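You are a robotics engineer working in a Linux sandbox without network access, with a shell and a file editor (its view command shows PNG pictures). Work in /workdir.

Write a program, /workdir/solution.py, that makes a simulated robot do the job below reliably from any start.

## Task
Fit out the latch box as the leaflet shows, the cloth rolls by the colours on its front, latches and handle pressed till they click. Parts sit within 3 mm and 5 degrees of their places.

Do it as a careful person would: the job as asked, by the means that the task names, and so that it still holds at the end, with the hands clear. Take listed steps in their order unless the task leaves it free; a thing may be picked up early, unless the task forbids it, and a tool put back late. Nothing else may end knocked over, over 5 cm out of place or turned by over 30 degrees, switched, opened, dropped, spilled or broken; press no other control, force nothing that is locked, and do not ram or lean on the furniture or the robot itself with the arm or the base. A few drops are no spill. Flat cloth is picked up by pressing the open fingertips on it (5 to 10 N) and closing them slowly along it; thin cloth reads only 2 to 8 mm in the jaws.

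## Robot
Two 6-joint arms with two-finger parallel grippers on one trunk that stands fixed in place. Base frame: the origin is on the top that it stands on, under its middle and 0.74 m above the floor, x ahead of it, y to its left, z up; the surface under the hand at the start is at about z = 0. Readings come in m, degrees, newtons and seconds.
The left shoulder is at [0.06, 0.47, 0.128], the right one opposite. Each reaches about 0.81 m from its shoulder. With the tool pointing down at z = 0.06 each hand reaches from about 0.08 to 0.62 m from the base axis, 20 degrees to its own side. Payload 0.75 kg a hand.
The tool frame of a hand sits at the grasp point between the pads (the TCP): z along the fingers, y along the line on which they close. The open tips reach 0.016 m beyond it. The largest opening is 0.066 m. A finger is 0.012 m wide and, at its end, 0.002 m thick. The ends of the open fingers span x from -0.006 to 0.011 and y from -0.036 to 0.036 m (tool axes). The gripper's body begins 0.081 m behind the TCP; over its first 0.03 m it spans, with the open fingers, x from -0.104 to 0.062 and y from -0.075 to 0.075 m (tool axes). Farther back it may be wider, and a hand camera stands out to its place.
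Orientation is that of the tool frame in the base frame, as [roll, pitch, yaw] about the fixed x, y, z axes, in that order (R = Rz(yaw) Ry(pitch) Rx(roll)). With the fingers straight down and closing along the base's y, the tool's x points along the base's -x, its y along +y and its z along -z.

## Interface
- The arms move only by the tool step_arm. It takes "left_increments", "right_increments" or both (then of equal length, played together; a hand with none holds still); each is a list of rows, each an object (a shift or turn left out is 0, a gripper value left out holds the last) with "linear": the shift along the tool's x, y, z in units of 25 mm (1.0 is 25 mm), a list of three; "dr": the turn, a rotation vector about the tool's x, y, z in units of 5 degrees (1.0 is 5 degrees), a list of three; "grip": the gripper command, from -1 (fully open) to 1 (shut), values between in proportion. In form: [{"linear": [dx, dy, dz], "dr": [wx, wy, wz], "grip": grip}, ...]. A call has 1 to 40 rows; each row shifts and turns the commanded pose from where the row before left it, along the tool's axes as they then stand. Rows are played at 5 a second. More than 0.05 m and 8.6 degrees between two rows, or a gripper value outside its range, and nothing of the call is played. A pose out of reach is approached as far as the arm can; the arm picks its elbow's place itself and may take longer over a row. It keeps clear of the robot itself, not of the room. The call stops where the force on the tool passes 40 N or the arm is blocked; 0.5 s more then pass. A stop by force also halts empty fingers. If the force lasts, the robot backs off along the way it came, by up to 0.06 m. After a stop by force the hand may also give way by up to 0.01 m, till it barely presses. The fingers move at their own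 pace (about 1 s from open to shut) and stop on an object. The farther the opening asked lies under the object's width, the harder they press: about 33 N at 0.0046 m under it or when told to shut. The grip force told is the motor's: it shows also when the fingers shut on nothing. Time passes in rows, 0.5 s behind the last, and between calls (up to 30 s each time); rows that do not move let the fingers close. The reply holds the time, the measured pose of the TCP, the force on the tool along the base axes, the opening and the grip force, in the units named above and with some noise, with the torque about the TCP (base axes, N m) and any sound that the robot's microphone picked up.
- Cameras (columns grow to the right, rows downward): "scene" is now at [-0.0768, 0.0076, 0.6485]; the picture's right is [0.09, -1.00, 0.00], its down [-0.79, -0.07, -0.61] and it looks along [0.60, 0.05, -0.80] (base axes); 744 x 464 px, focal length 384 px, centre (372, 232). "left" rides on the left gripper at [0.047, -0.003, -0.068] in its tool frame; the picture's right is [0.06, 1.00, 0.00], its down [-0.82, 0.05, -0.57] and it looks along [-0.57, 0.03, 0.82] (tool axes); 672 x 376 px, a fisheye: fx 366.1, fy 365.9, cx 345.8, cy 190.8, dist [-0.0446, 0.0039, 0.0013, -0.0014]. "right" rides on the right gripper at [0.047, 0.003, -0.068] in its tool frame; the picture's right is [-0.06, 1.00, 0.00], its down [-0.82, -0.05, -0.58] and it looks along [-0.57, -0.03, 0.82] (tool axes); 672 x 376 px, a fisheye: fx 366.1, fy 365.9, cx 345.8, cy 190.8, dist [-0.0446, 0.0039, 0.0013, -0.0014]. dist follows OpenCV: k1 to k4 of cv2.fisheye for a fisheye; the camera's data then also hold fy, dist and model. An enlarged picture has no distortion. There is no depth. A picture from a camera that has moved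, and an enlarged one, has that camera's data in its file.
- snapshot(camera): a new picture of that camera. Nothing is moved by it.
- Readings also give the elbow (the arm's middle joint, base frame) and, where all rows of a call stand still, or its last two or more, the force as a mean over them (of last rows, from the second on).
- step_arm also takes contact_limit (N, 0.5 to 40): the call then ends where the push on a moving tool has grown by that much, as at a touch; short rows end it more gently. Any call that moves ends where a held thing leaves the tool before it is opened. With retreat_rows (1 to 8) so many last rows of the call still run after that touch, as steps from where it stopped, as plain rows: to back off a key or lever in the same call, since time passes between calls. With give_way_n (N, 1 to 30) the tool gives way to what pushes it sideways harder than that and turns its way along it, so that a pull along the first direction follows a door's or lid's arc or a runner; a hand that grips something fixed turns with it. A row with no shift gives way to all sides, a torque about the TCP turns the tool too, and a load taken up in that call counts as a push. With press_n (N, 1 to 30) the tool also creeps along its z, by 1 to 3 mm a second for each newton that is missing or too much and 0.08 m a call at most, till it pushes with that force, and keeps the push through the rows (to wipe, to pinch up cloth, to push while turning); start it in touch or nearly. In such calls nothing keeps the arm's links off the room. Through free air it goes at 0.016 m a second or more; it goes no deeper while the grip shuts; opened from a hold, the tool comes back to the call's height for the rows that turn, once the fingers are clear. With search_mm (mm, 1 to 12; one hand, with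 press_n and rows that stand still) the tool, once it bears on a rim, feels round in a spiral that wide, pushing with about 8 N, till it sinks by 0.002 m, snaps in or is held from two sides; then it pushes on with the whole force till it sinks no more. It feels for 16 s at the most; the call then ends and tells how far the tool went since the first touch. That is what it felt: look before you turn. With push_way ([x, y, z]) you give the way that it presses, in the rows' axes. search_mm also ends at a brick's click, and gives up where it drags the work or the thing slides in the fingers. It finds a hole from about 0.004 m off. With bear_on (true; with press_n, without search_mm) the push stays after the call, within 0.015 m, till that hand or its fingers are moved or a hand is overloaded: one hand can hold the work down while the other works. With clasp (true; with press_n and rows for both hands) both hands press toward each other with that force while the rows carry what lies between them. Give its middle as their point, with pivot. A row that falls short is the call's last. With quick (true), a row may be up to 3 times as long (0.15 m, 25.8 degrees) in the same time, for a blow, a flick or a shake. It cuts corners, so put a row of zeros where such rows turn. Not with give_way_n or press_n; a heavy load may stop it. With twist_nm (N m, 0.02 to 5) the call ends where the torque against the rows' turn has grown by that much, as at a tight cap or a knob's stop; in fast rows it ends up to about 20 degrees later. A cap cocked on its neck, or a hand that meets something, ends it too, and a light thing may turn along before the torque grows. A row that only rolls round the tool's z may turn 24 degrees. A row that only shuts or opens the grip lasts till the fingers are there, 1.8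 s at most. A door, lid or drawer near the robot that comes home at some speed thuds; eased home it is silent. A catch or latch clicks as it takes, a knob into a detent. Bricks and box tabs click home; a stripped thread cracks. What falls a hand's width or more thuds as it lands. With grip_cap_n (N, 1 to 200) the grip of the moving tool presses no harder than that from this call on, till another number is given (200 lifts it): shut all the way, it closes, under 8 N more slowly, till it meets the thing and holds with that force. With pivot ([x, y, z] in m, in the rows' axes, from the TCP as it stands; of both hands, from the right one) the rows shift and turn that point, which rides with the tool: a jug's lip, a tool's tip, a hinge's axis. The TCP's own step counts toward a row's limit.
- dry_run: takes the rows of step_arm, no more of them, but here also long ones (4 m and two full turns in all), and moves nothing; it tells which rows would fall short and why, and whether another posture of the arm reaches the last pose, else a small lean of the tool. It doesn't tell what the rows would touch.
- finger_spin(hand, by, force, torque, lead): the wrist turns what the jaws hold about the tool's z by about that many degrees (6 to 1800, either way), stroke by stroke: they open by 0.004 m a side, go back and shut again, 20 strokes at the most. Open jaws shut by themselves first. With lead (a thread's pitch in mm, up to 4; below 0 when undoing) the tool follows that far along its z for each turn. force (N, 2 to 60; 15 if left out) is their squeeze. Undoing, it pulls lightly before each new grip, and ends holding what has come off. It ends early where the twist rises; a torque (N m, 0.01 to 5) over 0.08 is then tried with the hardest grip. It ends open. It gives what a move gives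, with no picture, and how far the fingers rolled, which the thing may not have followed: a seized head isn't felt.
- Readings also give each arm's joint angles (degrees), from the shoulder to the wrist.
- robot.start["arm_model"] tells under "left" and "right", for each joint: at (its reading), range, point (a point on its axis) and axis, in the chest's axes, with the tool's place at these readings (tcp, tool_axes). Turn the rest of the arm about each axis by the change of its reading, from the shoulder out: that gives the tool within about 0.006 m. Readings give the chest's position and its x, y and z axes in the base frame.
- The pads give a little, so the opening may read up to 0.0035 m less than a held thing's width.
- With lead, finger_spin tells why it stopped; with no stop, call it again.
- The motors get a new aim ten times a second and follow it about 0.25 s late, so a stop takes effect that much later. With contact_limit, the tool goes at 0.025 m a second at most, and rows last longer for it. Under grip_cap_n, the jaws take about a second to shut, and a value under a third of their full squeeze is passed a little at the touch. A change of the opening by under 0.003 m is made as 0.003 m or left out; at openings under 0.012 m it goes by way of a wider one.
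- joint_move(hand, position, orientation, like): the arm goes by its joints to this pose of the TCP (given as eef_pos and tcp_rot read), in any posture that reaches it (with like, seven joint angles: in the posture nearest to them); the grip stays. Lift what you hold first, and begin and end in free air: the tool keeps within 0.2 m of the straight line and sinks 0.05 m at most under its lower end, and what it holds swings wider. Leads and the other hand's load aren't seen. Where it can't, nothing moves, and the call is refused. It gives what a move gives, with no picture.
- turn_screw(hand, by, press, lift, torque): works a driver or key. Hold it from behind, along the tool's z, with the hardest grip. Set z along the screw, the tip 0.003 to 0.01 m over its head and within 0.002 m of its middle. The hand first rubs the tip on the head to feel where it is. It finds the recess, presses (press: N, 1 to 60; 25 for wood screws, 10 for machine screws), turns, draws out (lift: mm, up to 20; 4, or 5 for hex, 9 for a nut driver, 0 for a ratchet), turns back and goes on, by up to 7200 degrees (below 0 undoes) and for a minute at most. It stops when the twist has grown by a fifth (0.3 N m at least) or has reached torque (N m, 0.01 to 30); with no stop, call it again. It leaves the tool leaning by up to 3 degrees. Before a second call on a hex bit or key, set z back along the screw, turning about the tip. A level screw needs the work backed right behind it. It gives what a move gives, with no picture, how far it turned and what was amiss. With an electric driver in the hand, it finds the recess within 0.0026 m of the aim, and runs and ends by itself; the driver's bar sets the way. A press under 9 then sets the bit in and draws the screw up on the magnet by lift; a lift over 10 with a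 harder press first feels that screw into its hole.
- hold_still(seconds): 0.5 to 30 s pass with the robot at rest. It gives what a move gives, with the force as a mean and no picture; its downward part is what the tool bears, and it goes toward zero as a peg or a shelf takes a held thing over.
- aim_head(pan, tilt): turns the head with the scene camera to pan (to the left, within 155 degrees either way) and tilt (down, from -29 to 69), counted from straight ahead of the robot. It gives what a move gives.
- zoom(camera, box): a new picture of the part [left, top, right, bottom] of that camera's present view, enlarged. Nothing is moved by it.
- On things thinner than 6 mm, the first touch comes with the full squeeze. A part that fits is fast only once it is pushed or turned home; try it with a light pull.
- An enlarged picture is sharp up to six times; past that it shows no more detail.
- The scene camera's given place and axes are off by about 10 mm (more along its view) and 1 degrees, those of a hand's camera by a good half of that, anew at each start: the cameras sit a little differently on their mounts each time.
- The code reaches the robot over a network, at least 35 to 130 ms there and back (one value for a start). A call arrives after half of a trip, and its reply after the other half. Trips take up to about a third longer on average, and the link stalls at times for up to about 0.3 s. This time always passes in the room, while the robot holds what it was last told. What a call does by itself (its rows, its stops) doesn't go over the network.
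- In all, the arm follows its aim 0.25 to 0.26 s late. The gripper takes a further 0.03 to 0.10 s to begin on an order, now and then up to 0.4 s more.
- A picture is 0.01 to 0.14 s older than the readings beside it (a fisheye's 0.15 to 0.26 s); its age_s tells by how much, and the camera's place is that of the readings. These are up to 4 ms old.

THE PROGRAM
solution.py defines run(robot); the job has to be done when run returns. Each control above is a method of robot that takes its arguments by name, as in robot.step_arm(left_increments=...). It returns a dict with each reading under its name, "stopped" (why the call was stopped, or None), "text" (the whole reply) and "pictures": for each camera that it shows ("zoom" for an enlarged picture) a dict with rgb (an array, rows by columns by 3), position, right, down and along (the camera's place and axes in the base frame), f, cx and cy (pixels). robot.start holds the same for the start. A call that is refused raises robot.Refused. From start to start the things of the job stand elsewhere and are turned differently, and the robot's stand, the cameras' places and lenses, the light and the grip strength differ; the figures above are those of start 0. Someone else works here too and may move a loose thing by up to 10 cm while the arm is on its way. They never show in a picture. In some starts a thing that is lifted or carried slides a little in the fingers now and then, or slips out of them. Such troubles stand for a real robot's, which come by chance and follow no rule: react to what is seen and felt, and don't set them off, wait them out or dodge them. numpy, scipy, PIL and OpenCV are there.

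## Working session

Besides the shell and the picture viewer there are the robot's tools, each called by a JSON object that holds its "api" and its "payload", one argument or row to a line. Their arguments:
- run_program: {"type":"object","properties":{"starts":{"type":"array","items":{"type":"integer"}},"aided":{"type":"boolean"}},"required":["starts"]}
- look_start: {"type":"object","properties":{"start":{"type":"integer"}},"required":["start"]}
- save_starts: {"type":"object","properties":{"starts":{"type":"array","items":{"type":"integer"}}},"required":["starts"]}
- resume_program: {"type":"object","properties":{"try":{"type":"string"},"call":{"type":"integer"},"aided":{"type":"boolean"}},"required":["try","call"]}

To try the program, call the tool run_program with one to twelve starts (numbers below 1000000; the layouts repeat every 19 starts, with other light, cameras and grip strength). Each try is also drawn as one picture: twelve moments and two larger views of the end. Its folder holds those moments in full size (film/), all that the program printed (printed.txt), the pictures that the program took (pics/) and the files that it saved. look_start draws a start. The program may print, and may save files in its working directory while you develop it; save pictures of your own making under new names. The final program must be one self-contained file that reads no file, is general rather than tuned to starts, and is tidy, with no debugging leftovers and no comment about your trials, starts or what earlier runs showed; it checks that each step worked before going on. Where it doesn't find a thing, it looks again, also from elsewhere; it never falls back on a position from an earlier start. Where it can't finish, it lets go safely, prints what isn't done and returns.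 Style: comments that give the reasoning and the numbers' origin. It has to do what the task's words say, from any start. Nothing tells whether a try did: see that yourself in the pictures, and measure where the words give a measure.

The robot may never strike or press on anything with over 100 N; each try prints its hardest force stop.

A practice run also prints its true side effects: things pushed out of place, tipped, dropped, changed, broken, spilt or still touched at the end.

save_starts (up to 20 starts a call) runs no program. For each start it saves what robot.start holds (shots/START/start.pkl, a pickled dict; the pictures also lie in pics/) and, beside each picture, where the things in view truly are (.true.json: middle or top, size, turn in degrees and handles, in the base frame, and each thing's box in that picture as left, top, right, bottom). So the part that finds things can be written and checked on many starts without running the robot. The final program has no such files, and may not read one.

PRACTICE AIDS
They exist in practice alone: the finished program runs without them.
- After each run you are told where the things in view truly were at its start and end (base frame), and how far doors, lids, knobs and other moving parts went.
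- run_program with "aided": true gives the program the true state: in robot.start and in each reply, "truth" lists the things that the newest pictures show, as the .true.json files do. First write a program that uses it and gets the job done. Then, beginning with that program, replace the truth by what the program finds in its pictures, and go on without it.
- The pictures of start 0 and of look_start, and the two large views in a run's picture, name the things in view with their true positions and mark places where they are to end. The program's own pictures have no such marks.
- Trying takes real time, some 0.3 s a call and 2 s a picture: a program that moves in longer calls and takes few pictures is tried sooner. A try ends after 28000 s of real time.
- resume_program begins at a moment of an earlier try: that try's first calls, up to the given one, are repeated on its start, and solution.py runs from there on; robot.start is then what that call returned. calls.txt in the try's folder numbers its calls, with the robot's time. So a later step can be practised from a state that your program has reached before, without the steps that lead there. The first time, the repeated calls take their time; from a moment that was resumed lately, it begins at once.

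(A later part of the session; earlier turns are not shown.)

{"api": "run_program", "payload": {
  "starts": [51297,261181,191624,102952,314807,345299,804194,572921,887719,708535]
}}

```text
start 51297: the program ran to its end; ended at 1427 s after 784 calls; force stops 0; side effects: none; picture: runs/028_start51297/film.png
truly, at the start (base frame, m): long divider middle [0.456, -0.311, 0.041], turned -90.0 degrees; short divider middle [0.241, -0.211, 0.041], turned -90.0 degrees; short divider middle [0.241, -0.256, 0.041], turned -90.0 degrees; short divider middle [0.241, -0.301, 0.041], turned -90.0 degrees; short divider middle [0.241, -0.346, 0.041], turned -90.0 degrees; blue cloth roll middle [0.28, 0.22, 0.054], turned -135.0 degrees; blue cloth roll middle [0.213, 0.389, 0.054], turned -90.0 degrees; pink cloth roll middle [0.444, 0.389, 0.054], turned -90.0 degrees; pink cloth roll middle [0.367, 0.389, 0.054], turned -90.0 degrees; green cloth roll middle [0.213, 0.219, 0.054], turned -90.0 degrees; green cloth roll middle [0.444, 0.304, 0.054], turned -90.0 degrees; yellow cloth roll middle [0.367, 0.304, 0.054], turned -90.0 degrees; yellow cloth roll middle [0.29, 0.389, 0.054], turned -90.0 degrees; purple cloth roll middle [0.444, 0.219, 0.054], turned -90.0 degrees; purple cloth roll middle [0.367, 0.219, 0.054], turned -90.0 degrees; clear lid middle [0.416, -0.006, 0.035], turned -90.0 degrees
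truly, at the end (base frame, m): long divider middle [0.241, -0.006, 0.045], turned -90.0 degrees; short divider middle [0.241, 0.07, 0.045], turned -90.0 degrees; short divider middle [0.241, 0.019, 0.045], turned -90.0 degrees; short divider middle [0.241, -0.032, 0.045], turned -90.0 degrees; short divider middle [0.241, -0.083, 0.045], turned -90.0 degrees; blue cloth roll middle [0.267, 0.097, 0.058], turned -150.0 degrees; blue cloth roll middle [0.216, 0.096, 0.058], turned -106.0 degrees; pink cloth roll middle [0.216, 0.045, 0.058], turned -120.0 degrees; pink cloth roll middle [0.266, 0.045, 0.058], turned -120.0 degrees; green cloth roll middle [0.266, -0.006, 0.058], turned -76.0 degrees; green cloth roll middle [0.215, -0.006, 0.058], turned -105.0 degrees; yellow cloth roll middle [0.266, -0.058, 0.058], turned -105.0 degrees; yellow cloth roll middle [0.216, -0.058, 0.058], turned -120.0 degrees; purple cloth roll middle [0.214, -0.109, 0.058], turned -105.0 degrees; purple cloth roll middle [0.265, -0.107, 0.058], turned -120.0 degrees; clear lid middle [0.24, -0.006, 0.099], turned -90.0 degrees
The box is fitted out.

start 261181: the program ran to its end; ended at 1570 s after 812 calls; force stops 0; side effects: none; picture: runs/028_start261181/film.png
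truly, at the start (base frame, m): long divider middle [0.456, -0.311, 0.041], turned -90.0 degrees; short divider middle [0.241, -0.211, 0.041], turned -90.0 degrees; short divider middle [0.241, -0.256, 0.041], turned -90.0 degrees; short divider middle [0.241, -0.301, 0.041], turned -90.0 degrees; short divider middle [0.241, -0.346, 0.041], turned -90.0 degrees; blue cloth roll middle [0.275, 0.221, 0.054], turned 79.0 degrees; blue cloth roll middle [0.191, 0.418, 0.054], turned -82.0 degrees; pink cloth roll middle [0.444, 0.389, 0.054], turned -90.0 degrees; pink cloth roll middle [0.367, 0.389, 0.054], turned -90.0 degrees; green cloth roll middle [0.213, 0.219, 0.054], turned -90.0 degrees; green cloth roll middle [0.444, 0.304, 0.054], turned -90.0 degrees; yellow cloth roll middle [0.367, 0.304, 0.054], turned -90.0 degrees; yellow cloth roll middle [0.29, 0.389, 0.054], turned -90.0 degrees; purple cloth roll middle [0.444, 0.219, 0.054], turned -90.0 degrees; purple cloth roll middle [0.367, 0.219, 0.054], turned -90.0 degrees; clear lid middle [0.416, -0.006, 0.035], turned -90.0 degrees
truly, at the end (base frame, m): long divider middle [0.24, -0.006, 0.045], turned -90.0 degrees; short divider middle [0.24, 0.07, 0.045], turned -90.0 degrees; short divider middle [0.24, 0.019, 0.045], turned -90.0 degrees; short divider middle [0.24, -0.031, 0.045], turned -90.0 degrees; short divider middle [0.24, -0.083, 0.045], turned -90.0 degrees; blue cloth roll middle [0.265, 0.096, 0.058], turned 64.0 degrees; blue cloth roll middle [0.214, 0.095, 0.058], turned -81.0 degrees; pink cloth roll middle [0.214, 0.044, 0.058], turned -120.0 degrees; pink cloth roll middle [0.266, 0.044, 0.058], turned -120.0 degrees; green cloth roll middle [0.265, -0.006, 0.058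], turned -74.0 degrees; green cloth roll middle [0.214, -0.006, 0.058], turned -104.0 degrees; yellow cloth roll middle [0.267, -0.058, 0.058], turned -134.0 degrees; yellow cloth roll middle [0.213, -0.057, 0.058], turned -104.0 degrees; purple cloth roll middle [0.216, -0.108, 0.058], turned -119.0 degrees; purple cloth roll middle [0.267, -0.107, 0.058], turned -120.0 degrees; clear lid middle [0.24, -0.006, 0.099], turned -90.0 degrees
The box is fitted out.

start 191624: the program ran to its end; ended at 1506 s after 802 calls; force stops 0; side effects: none; picture: runs/028_start191624/film.png
truly, at the start (base frame, m): long divider middle [0.456, -0.311, 0.041], turned -90.0 degrees; short divider middle [0.241, -0.211, 0.041], turned -90.0 degrees; short divider middle [0.241, -0.256, 0.041], turned -90.0 degrees; short divider middle [0.241, -0.301, 0.041], turned -90.0 degrees; short divider middle [0.241, -0.346, 0.041], turned -90.0 degrees; blue cloth roll middle [0.29, 0.219, 0.054], turned -90.0 degrees; blue cloth roll middle [0.213, 0.389, 0.054], turned -90.0 degrees; pink cloth roll middle [0.444, 0.389, 0.054], turned -90.0 degrees; pink cloth roll middle [0.367, 0.389, 0.054], turned -90.0 degrees; green cloth roll middle [0.213, 0.219, 0.054], turned -90.0 degrees; green cloth roll middle [0.435, 0.333, 0.054], turned -10.0 degrees; yellow cloth roll middle [0.367, 0.304, 0.054], turned -90.0 degrees; yellow cloth roll middle [0.29, 0.389, 0.054], turned -90.0 degrees; purple cloth roll middle [0.444, 0.219, 0.054], turned -90.0 degrees; purple cloth roll middle [0.367, 0.219, 0.054], turned -90.0 degrees; clear lid middle [0.416, -0.006, 0.035], turned -90.0 degrees
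truly, at the end (base frame, m): long divider middle [0.241, -0.006, 0.045], turned -90.0 degrees; short divider middle [0.241, 0.071, 0.045], turned -90.0 degrees; short divider middle [0.24, 0.02, 0.045], turned -90.0 degrees; short divider middle [0.241, -0.032, 0.045], turned -90.0 degrees; short divider middle [0.241, -0.082, 0.045], turned -90.0 degrees; blue cloth roll middle [0.267, 0.098, 0.058], turned -105.0 degrees; blue cloth roll middle [0.216, 0.097, 0.058], turned -105.0 degrees; pink cloth roll middle [0.216, 0.045, 0.058], turned -121.0 degrees; pink cloth roll middle [0.266, 0.046, 0.058], turned -135.0 degrees; green cloth roll middle [0.267, -0.006, 0.058], turned -75.0 degrees; green cloth roll middle [0.215, -0.006, 0.058], turned 4.0 degrees; yellow cloth roll middle [0.266, -0.058, 0.058], turned -106.0 degrees; yellow cloth roll middle [0.217, -0.056, 0.058], turned -121.0 degrees; purple cloth roll middle [0.213, -0.107, 0.058], turned -105.0 degrees; purple cloth roll middle [0.266, -0.106, 0.058], turned -120.0 degrees; clear lid middle [0.241, -0.005, 0.099], turned -90.0 degrees
The box is fitted out.

start 102952: the program ran to its end; ended at 1482 s after 793 calls; force stops 0; side effects: none; picture: runs/028_start102952/film.png
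truly, at the start (base frame, m): long divider middle [0.456, -0.361, 0.041], turned -90.0 degrees; short divider middle [0.241, -0.261, 0.041], turned -90.0 degrees; short divider middle [0.241, -0.306, 0.041], turned -90.0 degrees; short divider middle [0.241, -0.351, 0.041], turned -90.0 degrees; short divider middle [0.241, -0.396, 0.041], turned -90.0 degrees; blue cloth roll middle [0.29, 0.169, 0.054], turned -90.0 degrees; blue cloth roll middle [0.213, 0.339, 0.054], turned -90.0 degrees; pink cloth roll middle [0.444, 0.339, 0.054], turned -90.0 degrees; pink cloth roll middle [0.367, 0.339, 0.054], turned -90.0 degrees; green cloth roll middle [0.213, 0.169, 0.054], turned -90.0 degrees; green cloth roll middle [0.444, 0.254, 0.054], turned -90.0 degrees; yellow cloth roll middle [0.338, 0.288, 0.054], turned -117.0 degrees; yellow cloth roll middle [0.29, 0.339, 0.054], turned -90.0 degrees; purple cloth roll middle [0.444, 0.169, 0.054], turned -90.0 degrees; purple cloth roll middle [0.367, 0.169, 0.054], turned -90.0 degrees; clear lid middle [0.416, -0.056, 0.035], turned -90.0 degrees
truly, at the end (base frame, m): long divider middle [0.241, -0.055, 0.045], turned -90.0 degrees; short divider middle [0.241, 0.021, 0.045], turned -90.0 degrees; short divider middle [0.241, -0.03, 0.045], turned -90.0 degrees; short divider middle [0.242, -0.081, 0.045], turned -90.0 degrees; short divider middle [0.241, -0.132, 0.045], turned -89.0 degrees; blue cloth roll middle [0.266, 0.047, 0.058], turned -105.0 degrees; blue cloth roll middle [0.215, 0.048, 0.058], turned -90.0 degrees; pink cloth roll middle [0.215, -0.005, 0.058], turned -120.0 degrees; pink cloth roll middle [0.268, -0.004, 0.058], turned -105.0 degrees; green cloth roll middle [0.267, -0.056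, 0.058], turned -75.0 degrees; green cloth roll middle [0.214, -0.056, 0.058], turned -105.0 degrees; yellow cloth roll middle [0.267, -0.106, 0.058], turned -176.0 degrees; yellow cloth roll middle [0.216, -0.107, 0.058], turned -104.0 degrees; purple cloth roll middle [0.216, -0.158, 0.058], turned -170.0 degrees; purple cloth roll middle [0.266, -0.158, 0.058], turned -165.0 degrees; clear lid middle [0.242, -0.056, 0.099], turned -90.0 degrees
The box is fitted out.

start 314807: the program ran to its end; ended at 1486 s after 792 calls; force stops 0; side effects: none; picture: runs/028_start314807/film.png
truly, at the start (base frame, m): long divider middle [0.456, -0.311, 0.041], turned -90.0 degrees; short divider middle [0.241, -0.211, 0.041], turned -90.0 degrees; short divider middle [0.241, -0.256, 0.041], turned -90.0 degrees; short divider middle [0.241, -0.301, 0.041], turned -90.0 degrees; short divider middle [0.241, -0.346, 0.041], turned -90.0 degrees; blue cloth roll middle [0.29, 0.219, 0.054], turned -90.0 degrees; blue cloth roll middle [0.213, 0.389, 0.054], turned -90.0 degrees; pink cloth roll middle [0.444, 0.389, 0.054], turned -90.0 degrees; pink cloth roll middle [0.367, 0.389, 0.054], turned -90.0 degrees; green cloth roll middle [0.211, 0.215, 0.054], turned -9.0 degrees; green cloth roll middle [0.419, 0.318, 0.054], turned 81.0 degrees; yellow cloth roll middle [0.367, 0.304, 0.054], turned -90.0 degrees; yellow cloth roll middle [0.29, 0.389, 0.054], turned -90.0 degrees; purple cloth roll middle [0.444, 0.219, 0.054], turned -90.0 degrees; purple cloth roll middle [0.367, 0.219, 0.054], turned -90.0 degrees; clear lid middle [0.416, -0.006, 0.035], turned -90.0 degrees
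truly, at the end (base frame, m): long divider middle [0.241, -0.007, 0.045], turned -90.0 degrees; short divider middle [0.241, 0.07, 0.045], turned -90.0 degrees; short divider middle [0.24, 0.019, 0.045], turned -90.0 degrees; short divider middle [0.241, -0.033, 0.045], turned -90.0 degrees; short divider middle [0.241, -0.083, 0.045], turned -90.0 degrees; blue cloth roll middle [0.267, 0.095, 0.058], turned -105.0 degrees; blue cloth roll middle [0.215, 0.095, 0.058], turned -105.0 degrees; pink cloth roll middle [0.215, 0.044, 0.058], turned -120.0 degrees; pink cloth roll middle [0.267, 0.044, 0.058], turned -121.0 degrees; green cloth roll middle [0.266, -0.007, 0.058], turned 6.0 degrees; green cloth roll middle [0.214, -0.007, 0.058], turned 67.0 degrees; yellow cloth roll middle [0.265, -0.058, 0.058], turned -105.0 degrees; yellow cloth roll middle [0.215, -0.057, 0.058], turned -120.0 degrees; purple cloth roll middle [0.215, -0.108, 0.058], turned -119.0 degrees; purple cloth roll middle [0.267, -0.107, 0.058], turned -121.0 degrees; clear lid middle [0.241, -0.007, 0.099], turned -90.0 degrees
The box is fitted out.

start 345299: the program ran to its end; ended at 1567 s after 834 calls; force stops 0; side effects: none; picture: runs/028_start345299/film.png
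truly, at the start (base frame, m): long divider middle [0.456, -0.211, 0.041], turned -90.0 degrees; short divider middle [0.241, -0.111, 0.041], turned -90.0 degrees; short divider middle [0.241, -0.156, 0.041], turned -90.0 degrees; short divider middle [0.241, -0.201, 0.041], turned -90.0 degrees; short divider middle [0.241, -0.246, 0.041], turned -90.0 degrees; blue cloth roll middle [0.29, 0.319, 0.054], turned -90.0 degrees; blue cloth roll middle [0.213, 0.489, 0.054], turned -90.0 degrees; pink cloth roll middle [0.444, 0.489, 0.054], turned -90.0 degrees; pink cloth roll middle [0.367, 0.489, 0.054], turned -90.0 degrees; green cloth roll middle [0.213, 0.319, 0.054], turned -90.0 degrees; green cloth roll middle [0.444, 0.404, 0.054], turned -90.0 degrees; yellow cloth roll middle [0.367, 0.404, 0.054], turned -90.0 degrees; yellow cloth roll middle [0.29, 0.489, 0.054], turned -90.0 degrees; purple cloth roll middle [0.444, 0.319, 0.054], turned -90.0 degrees; purple cloth roll middle [0.367, 0.319, 0.054], turned -90.0 degrees; clear lid middle [0.416, 0.094, 0.035], turned -90.0 degrees
truly, at the end (base frame, m): long divider middle [0.242, 0.095, 0.045], turned -90.0 degrees; short divider middle [0.241, 0.172, 0.045], turned -90.0 degrees; short divider middle [0.242, 0.121, 0.045], turned -90.0 degrees; short divider middle [0.242, 0.07, 0.045], turned -90.0 degrees; short divider middle [0.241, 0.019, 0.045], turned -90.0 degrees; blue cloth roll middle [0.266, 0.198, 0.058], turned -120.0 degrees; blue cloth roll middle [0.215, 0.197, 0.058], turned -142.0 degrees; pink cloth roll middle [0.216, 0.145, 0.058], turned 135.0 degrees; pink cloth roll middle [0.267, 0.146, 0.058], turned -150.0 degrees; green cloth roll middle [0.267, 0.095, 0.058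], turned -105.0 degrees; green cloth roll middle [0.216, 0.097, 0.058], turned -141.0 degrees; yellow cloth roll middle [0.267, 0.045, 0.058], turned -150.0 degrees; yellow cloth roll middle [0.216, 0.045, 0.058], turned -143.0 degrees; purple cloth roll middle [0.216, -0.007, 0.058], turned -105.0 degrees; purple cloth roll middle [0.267, -0.006, 0.058], turned -104.0 degrees; clear lid middle [0.242, 0.096, 0.099], turned -90.0 degrees
The box is fitted out.

start 804194: the program ran to its end; ended at 1448 s after 783 calls; force stops 0; side effects: none; picture: runs/028_start804194/film.png
truly, at the start (base frame, m): long divider middle [0.456, -0.311, 0.041], turned -90.0 degrees; short divider middle [0.241, -0.211, 0.041], turned -90.0 degrees; short divider middle [0.241, -0.256, 0.041], turned -90.0 degrees; short divider middle [0.241, -0.301, 0.041], turned -90.0 degrees; short divider middle [0.241, -0.346, 0.041], turned -90.0 degrees; blue cloth roll middle [0.29, 0.219, 0.054], turned -90.0 degrees; blue cloth roll middle [0.213, 0.389, 0.054], turned -90.0 degrees; pink cloth roll middle [0.444, 0.389, 0.054], turned -90.0 degrees; pink cloth roll middle [0.367, 0.389, 0.054], turned -90.0 degrees; green cloth roll middle [0.213, 0.219, 0.054], turned -90.0 degrees; green cloth roll middle [0.444, 0.304, 0.054], turned -90.0 degrees; yellow cloth roll middle [0.355, 0.31, 0.054], turned 11.0 degrees; yellow cloth roll middle [0.29, 0.389, 0.054], turned -90.0 degrees; purple cloth roll middle [0.444, 0.219, 0.054], turned -90.0 degrees; purple cloth roll middle [0.367, 0.219, 0.054], turned -90.0 degrees; clear lid middle [0.416, -0.006, 0.035], turned -90.0 degrees
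truly, at the end (base frame, m): long divider middle [0.241, -0.005, 0.045], turned -90.0 degrees; short divider middle [0.241, 0.071, 0.045], turned -90.0 degrees; short divider middle [0.24, 0.02, 0.045], turned -90.0 degrees; short divider middle [0.241, -0.031, 0.045], turned -90.0 degrees; short divider middle [0.241, -0.082, 0.045], turned -90.0 degrees; blue cloth roll middle [0.266, 0.097, 0.058], turned -105.0 degrees; blue cloth roll middle [0.214, 0.097, 0.058], turned -105.0 degrees; pink cloth roll middle [0.215, 0.047, 0.058], turned -121.0 degrees; pink cloth roll middle [0.266, 0.047, 0.058], turned -151.0 degrees; green cloth roll middle [0.267, -0.006, 0.058], turned -75.0 degrees; green cloth roll middle [0.215, -0.004, 0.058], turned -105.0 degrees; yellow cloth roll middle [0.266, -0.057, 0.058], turned -5.0 degrees; yellow cloth roll middle [0.214, -0.056, 0.058], turned -120.0 degrees; purple cloth roll middle [0.214, -0.106, 0.058], turned -104.0 degrees; purple cloth roll middle [0.267, -0.107, 0.058], turned -121.0 degrees; clear lid middle [0.241, -0.005, 0.099], turned -90.0 degrees
The box is fitted out.

start 572921: the program ran to its end; ended at 1530 s after 797 calls; force stops 0; side effects: none; picture: runs/028_start572921/film.png
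truly, at the start (base frame, m): long divider middle [0.456, -0.311, 0.041], turned -90.0 degrees; short divider middle [0.241, -0.211, 0.041], turned -90.0 degrees; short divider middle [0.241, -0.256, 0.041], turned -90.0 degrees; short divider middle [0.241, -0.301, 0.041], turned -90.0 degrees; short divider middle [0.241, -0.346, 0.041], turned -90.0 degrees; blue cloth roll middle [0.29, 0.219, 0.054], turned -90.0 degrees; blue cloth roll middle [0.213, 0.389, 0.054], turned -90.0 degrees; pink cloth roll middle [0.444, 0.389, 0.054], turned -90.0 degrees; pink cloth roll middle [0.367, 0.389, 0.054], turned -90.0 degrees; green cloth roll middle [0.213, 0.219, 0.054], turned -90.0 degrees; green cloth roll middle [0.444, 0.304, 0.054], turned -90.0 degrees; yellow cloth roll middle [0.367, 0.304, 0.054], turned -90.0 degrees; yellow cloth roll middle [0.29, 0.389, 0.054], turned -90.0 degrees; purple cloth roll middle [0.444, 0.219, 0.054], turned -90.0 degrees; purple cloth roll middle [0.367, 0.219, 0.054], turned -90.0 degrees; clear lid middle [0.366, 0.027, 0.035], turned 89.0 degrees
truly, at the end (base frame, m): long divider middle [0.241, -0.007, 0.045], turned -90.0 degrees; short divider middle [0.24, 0.07, 0.045], turned -90.0 degrees; short divider middle [0.241, 0.018, 0.045], turned -90.0 degrees; short divider middle [0.241, -0.033, 0.045], turned -90.0 degrees; short divider middle [0.242, -0.083, 0.045], turned -90.0 degrees; blue cloth roll middle [0.266, 0.096, 0.058], turned -104.0 degrees; blue cloth roll middle [0.215, 0.095, 0.058], turned -105.0 degrees; pink cloth roll middle [0.216, 0.045, 0.058], turned -120.0 degrees; pink cloth roll middle [0.266, 0.044, 0.058], turned -135.0 degrees; green cloth roll middle [0.268, -0.006, 0.058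], turned -75.0 degrees; green cloth roll middle [0.215, -0.006, 0.058], turned 166.0 degrees; yellow cloth roll middle [0.266, -0.058, 0.058], turned -105.0 degrees; yellow cloth roll middle [0.215, -0.056, 0.058], turned -119.0 degrees; purple cloth roll middle [0.214, -0.108, 0.058], turned -105.0 degrees; purple cloth roll middle [0.267, -0.108, 0.058], turned -119.0 degrees; clear lid middle [0.242, -0.007, 0.099], turned 90.0 degrees
The box is fitted out.

start 887719: the program ran to its end; ended at 1556 s after 817 calls; force stops 0; side effects: none; picture: runs/028_start887719/film.png
truly, at the start (base frame, m): long divider middle [0.456, -0.311, 0.041], turned -90.0 degrees; short divider middle [0.241, -0.211, 0.041], turned -90.0 degrees; short divider middle [0.241, -0.256, 0.041], turned -90.0 degrees; short divider middle [0.241, -0.301, 0.041], turned -90.0 degrees; short divider middle [0.241, -0.346, 0.041], turned -90.0 degrees; blue cloth roll middle [0.29, 0.219, 0.054], turned -90.0 degrees; blue cloth roll middle [0.213, 0.389, 0.054], turned -90.0 degrees; pink cloth roll middle [0.444, 0.389, 0.054], turned -90.0 degrees; pink cloth roll middle [0.367, 0.389, 0.054], turned -90.0 degrees; green cloth roll middle [0.213, 0.219, 0.054], turned -90.0 degrees; green cloth roll middle [0.444, 0.304, 0.054], turned -90.0 degrees; yellow cloth roll middle [0.367, 0.304, 0.054], turned -90.0 degrees; yellow cloth roll middle [0.29, 0.389, 0.054], turned -90.0 degrees; purple cloth roll middle [0.444, 0.219, 0.054], turned -90.0 degrees; purple cloth roll middle [0.367, 0.219, 0.054], turned -90.0 degrees; clear lid middle [0.416, -0.006, 0.035], turned -90.0 degrees
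truly, at the end (base frame, m): long divider middle [0.24, -0.006, 0.045], turned -90.0 degrees; short divider middle [0.24, 0.071, 0.045], turned -90.0 degrees; short divider middle [0.24, 0.02, 0.045], turned -90.0 degrees; short divider middle [0.241, -0.031, 0.045], turned -90.0 degrees; short divider middle [0.241, -0.083, 0.045], turned -90.0 degrees; blue cloth roll middle [0.266, 0.097, 0.058], turned -105.0 degrees; blue cloth roll middle [0.214, 0.096, 0.058], turned -105.0 degrees; pink cloth roll middle [0.215, 0.045, 0.058], turned -121.0 degrees; pink cloth roll middle [0.266, 0.045, 0.058], turned -150.0 degrees; green cloth roll middle [0.265, -0.005, 0.058], turned -75.0 degrees; green cloth roll middle [0.214, -0.006, 0.058], turned -104.0 degrees; yellow cloth roll middle [0.265, -0.056, 0.058], turned -105.0 degrees; yellow cloth roll middle [0.214, -0.058, 0.058], turned -119.0 degrees; purple cloth roll middle [0.215, -0.107, 0.058], turned -105.0 degrees; purple cloth roll middle [0.265, -0.108, 0.058], turned -120.0 degrees; clear lid middle [0.241, -0.005, 0.099], turned -90.0 degrees
Setback: the lid is not seen where it was.
Trying again: no clear way was found for the hand.
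The box is fitted out.

start 708535: the program ran to its end; ended at 1647 s after 868 calls; force stops 0; side effects: none; picture: runs/028_start708535/film.png
truly, at the start (base frame, m): long divider middle [0.456, -0.311, 0.041], turned -90.0 degrees; short divider middle [0.241, -0.211, 0.041], turned -90.0 degrees; short divider middle [0.241, -0.256, 0.041], turned -90.0 degrees; short divider middle [0.241, -0.301, 0.041], turned -90.0 degrees; short divider middle [0.241, -0.346, 0.041], turned -90.0 degrees; blue cloth roll middle [0.273, 0.218, 0.054], turned -15.0 degrees; blue cloth roll middle [0.183, 0.388, 0.054], turned -78.0 degrees; pink cloth roll middle [0.444, 0.389, 0.054], turned -90.0 degrees; pink cloth roll middle [0.367, 0.389, 0.054], turned -90.0 degrees; green cloth roll middle [0.213, 0.219, 0.054], turned -90.0 degrees; green cloth roll middle [0.444, 0.304, 0.054], turned -90.0 degrees; yellow cloth roll middle [0.367, 0.304, 0.054], turned -90.0 degrees; yellow cloth roll middle [0.29, 0.389, 0.054], turned -90.0 degrees; purple cloth roll middle [0.444, 0.219, 0.054], turned -90.0 degrees; purple cloth roll middle [0.367, 0.219, 0.054], turned -90.0 degrees; clear lid middle [0.416, -0.006, 0.035], turned -90.0 degrees
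truly, at the end (base frame, m): long divider middle [0.242, -0.006, 0.045], turned -90.0 degrees; short divider middle [0.241, 0.071, 0.045], turned -90.0 degrees; short divider middle [0.241, 0.02, 0.045], turned -90.0 degrees; short divider middle [0.242, -0.032, 0.045], turned -90.0 degrees; short divider middle [0.242, -0.082, 0.045], turned -90.0 degrees; blue cloth roll middle [0.267, 0.096, 0.058], turned -28.0 degrees; blue cloth roll middle [0.215, 0.095, 0.058], turned -123.0 degrees; pink cloth roll middle [0.215, 0.045, 0.058], turned -120.0 degrees; pink cloth roll middle [0.267, 0.044, 0.058], turned -135.0 degrees; green cloth roll middle [0.267, -0.005, 0.058], turned -75.0 degrees; green cloth roll middle [0.216, -0.006, 0.058], turned -105.0 degrees; yellow cloth roll middle [0.268, -0.057, 0.058], turned -104.0 degrees; yellow cloth roll middle [0.216, -0.058, 0.058], turned -120.0 degrees; purple cloth roll middle [0.217, -0.108, 0.058], turned -105.0 degrees; purple cloth roll middle [0.268, -0.108, 0.058], turned -120.0 degrees; clear lid middle [0.242, -0.006, 0.099], turned -90.0 degrees
The box is fitted out.
```

```bash
cd /workdir && cat tools/acc.py | head -40; python tools/acc.py 028; cat > tools/ends.py <<'E'
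import sys,glob,cv2,numpy as np,os
ims=[]
for d in sorted(glob.glob('/workdir/runs/%s_*'%sys.argv[1])):
    f=max(glob.glob(d+'/pics/*_zoom.png'),key=lambda f:int(os.path.basename(f).split('_')[0]))
    im=cv2.imread(f); h,w=im.shape[:2]; im=cv2.resize(im[int(h*.08):int(h*.95)],(560,int(560*h*.87/w)),interpolation=cv2.INTER_AREA)[:300]
    im=np.pad(im,((0,300-im.shape[0]),(0,0),(0,0)))
    cv2.putText(im,d.split('start')[1],(5,18),0,.6,(0,0,255),2); ims.append(im)
while len(ims)%3: ims.append(ims[0]*0)
cv2.imwrite('/tmp/ends.png',np.vstack([np.hstack(ims[i:i+3]) for i in range(0,len(ims),3)]))
E
python tools/ends.py 028
```

```text
import re,sys,glob
for f in sorted(sum((glob.glob(f'/workdir/runs/{a}*/log.txt') for a in sys.argv[1:]),[])):
    L=open(f).read().splitlines(); fit=None; tr=[]
    for l in L:
        if ' fit ' in l and ' look ' in l: fit=l; tr=[]
        elif 'slid?' in l: tr.append(l.split('slid?')[1])
        elif '  sight ' in l and fit:
            k=l.split('sight')[1].split('(')[0].split(); k=k[-1] if k[-1]=='roll' else k[0]
            m=re.findall(k+r' (\d+)/([\d.]+)\[',fit)
            if not m: m=[('0','0')]
            n,mt=int(m[0][0]),float(m[0][1]); acc=[]
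            for t in tr:
                n2,m2=t.split()[0].split('/')
                if float(m2)>mt+0.08 and int(n2)>0.7*n: acc.append(t); 
            if acc: print(f.split('/')[-2],l.split()[0],'fit',fit.split()[3],k,n,mt,'->',*acc,'|',l.split(')')[-1])
```

View /tmp/ends.png

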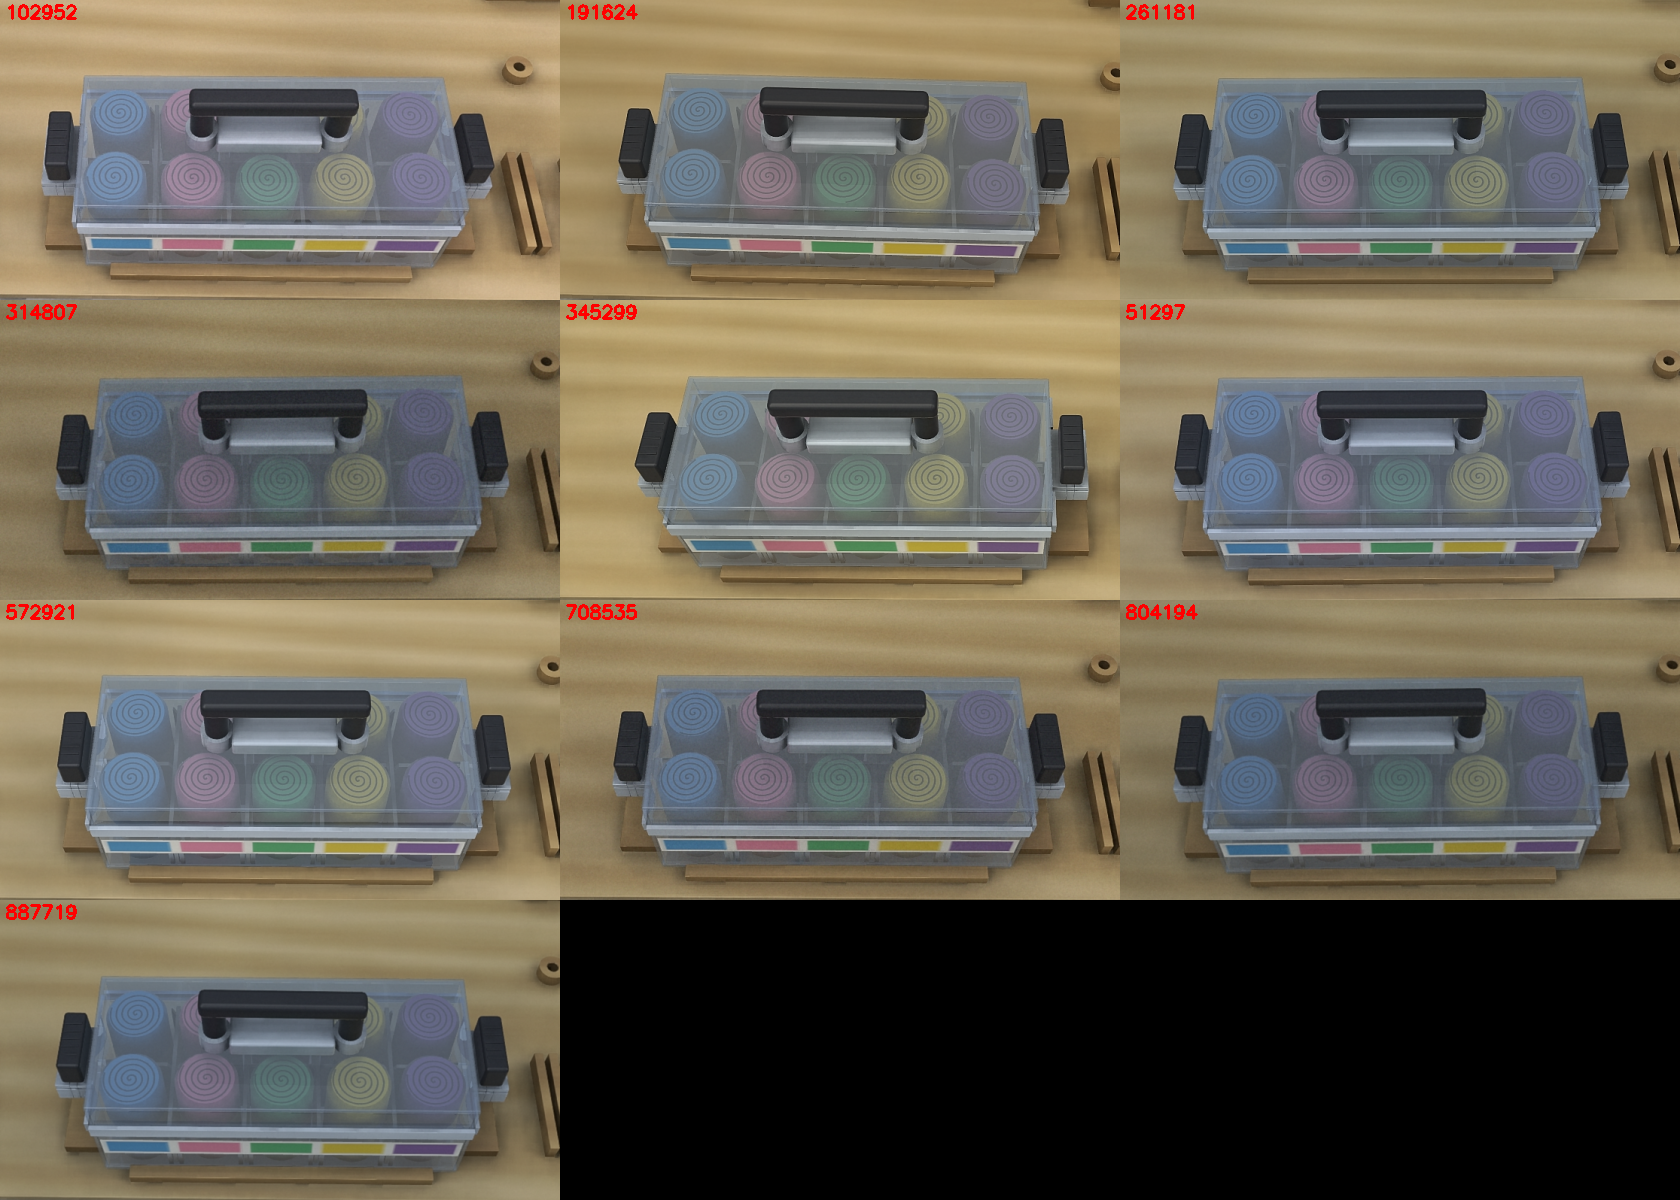

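```bash
cd /workdir && ls runs/028_start887719; python - <<'E'
import glob,os,cv2,numpy as np,re
d='runs/028_start887719'
calls=[l.split() for l in open(d+'/calls.txt')]
T={int(c[0]):float(c[1]) for c in calls if c[0].isdigit()}
F=sorted(glob.glob(d+'/pics/*.png'),key=lambda f:int(os.path.basename(f).split('_')[0]))
print([(os.path.basename(f)[:-4],T.get(int(os.path.basename(f).split('_')[0]))) for f in F if 1040<T.get(int(os.path.basename(f).split('_')[0]),0)<1260])
E
```

```text
calls.txt
film
film.png
pics
printed.txt
solution.py
[('572_left', 1045.5), ('573_zoom', 1045.6), ('576_left', 1048.9), ('577_zoom', 1049.0), ('580_left', 1057.8), ('581_zoom', 1060.0), ('585_left', 1063.3), ('592_left', 1077.2), ('593_zoom', 1079.3), ('595_left', 1087.7), ('596_zoom', 1087.8), ('603_left', 1099.9), ('604_zoom', 1123.2), ('608_left', 1134.6), ('609_zoom', 1136.2), ('612_left', 1141.4), ('613_zoom', 1143.0), ('616_left', 1147.2), ('617_zoom', 1149.2), ('620_left', 1159.5), ('625_left', 1168.0), ('626_zoom', 1169.6), ('628_left', 1172.8), ('629_zoom', 1174.4), ('634_left', 1181.0), ('635_zoom', 1183.9), ('637_left', 1187.3), ('638_zoom', 1189.3), ('641_left', 1191.9), ('642_zoom', 1194.3), ('644_zoom', 1194.5), ('647_right', 1240.9), ('648_zoom', 1241.0), ('649_right', 1241.1), ('651_zoom', 1245.9), ('652_zoom', 1246.0), ('653_zoom', 1248.2), ('654_zoom', 1249.7), ('655_zoom', 1251.7)]
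```

View /workdir/runs/028_start887719/film.png

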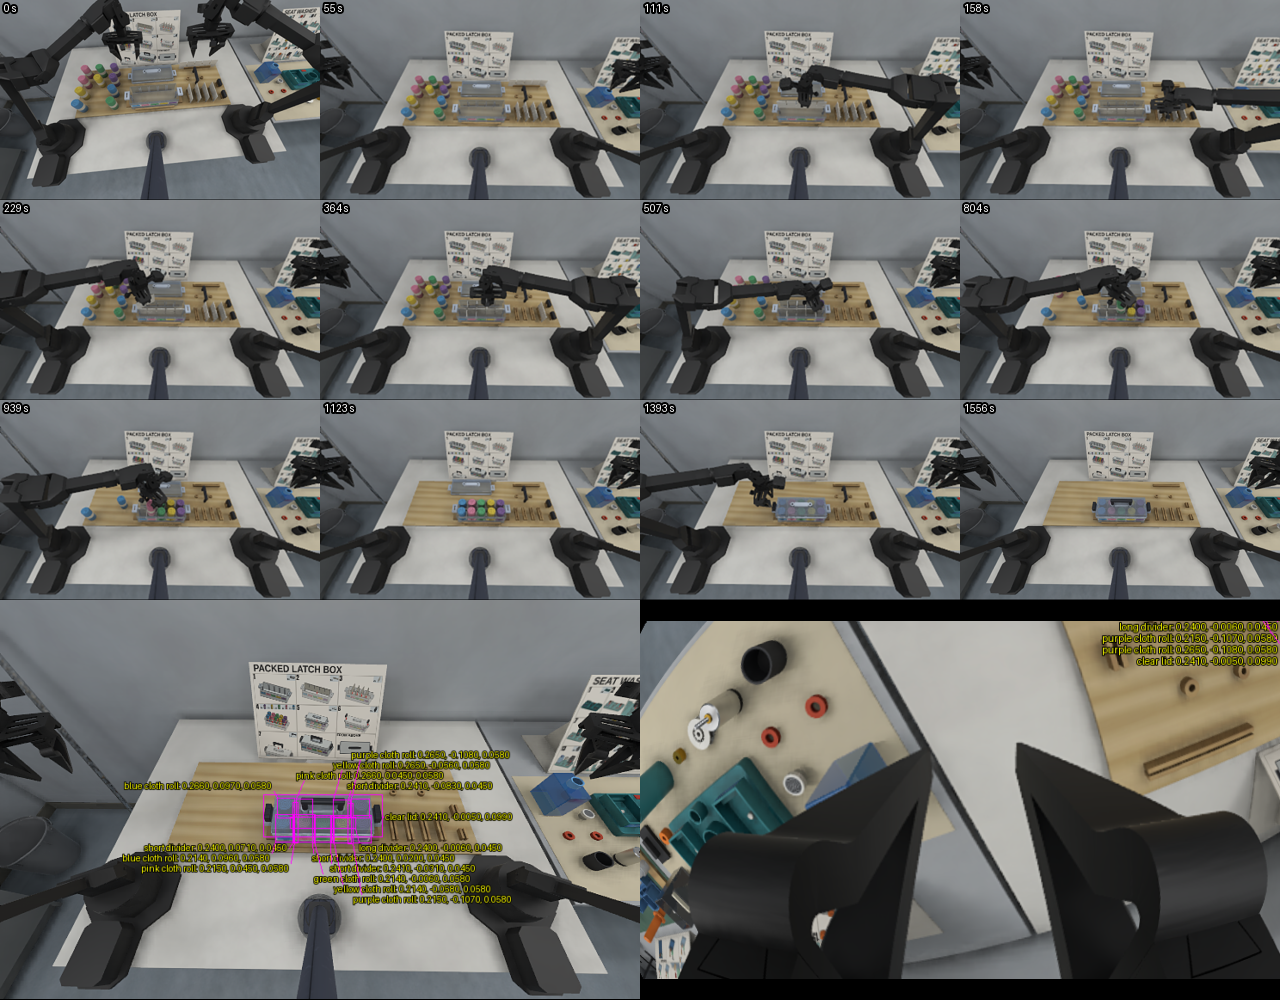

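```bash
cd /workdir/runs/028_start887719 && sed -n 644,690p calls.txt | tr '\n' ';'; python - <<'E'
import glob,os,cv2,numpy as np
F=sorted(glob.glob('pics/*.png'),key=lambda f:int(os.path.basename(f).split('_')[0]))
z=[f for f in F if 'zoom' in f]
sel=[z[1]]+[f for f in F if int(os.path.basename(f).split('_')[0]) in (644,647,652)]+[f for f in F if 656<int(os.path.basename(f).split('_')[0])][:5]
ims=[]
for f in sel:
    im=cv2.resize(cv2.imread(f),(540,330)); cv2.putText(im,os.path.basename(f),(5,18),0,.6,(0,0,255),2); ims.append(im)
cv2.imwrite('/tmp/m.png',np.vstack([np.hstack(ims[i:i+3]) for i in range(0,9,3)]))
E
```

```text
644 1194.5 s zoom;645 1225.6 s step_arm;646 1233.8 s step_arm;647 1240.9 s step_arm;648 1241.0 s snapshot;649 1241.1 s zoom;650 1244.1 s step_arm;651 1245.9 s step_arm;652 1246.0 s snapshot;653 1248.2 s step_arm;654 1249.7 s step_arm;655 1251.7 s step_arm;656 1260.3 s step_arm;657 1260.3 s snapshot;658 1260.5 s zoom;659 1263.0 s step_arm;660 1264.8 s step_arm;661 1264.8 s snapshot;662 1264.9 s zoom;663 1266.3 s step_arm;664 1268.5 s step_arm;665 1268.5 s snapshot;666 1268.7 s zoom;667 1278.6 s step_arm;668 1287.9 s step_arm;669 1296.9 s step_arm;670 1299.3 s step_arm;671 1299.3 s snapshot;672 1299.4 s zoom;673 1302.2 s step_arm;674 1304.0 s step_arm;675 1305.8 s step_arm;676 1305.9 s snapshot;677 1308.7 s step_arm;678 1310.2 s step_arm;679 1312.3 s step_arm;680 1321.8 s step_arm;681 1323.4 s step_arm;682 1323.5 s snapshot;683 1323.6 s zoom;684 1326.5 s step_arm;685 1326.6 s snapshot;686 1326.7 s zoom;687 1329.5 s step_arm;688 1331.3 s step_arm;689 1332.9 s step_arm;690 1334.5 s step_arm;
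```

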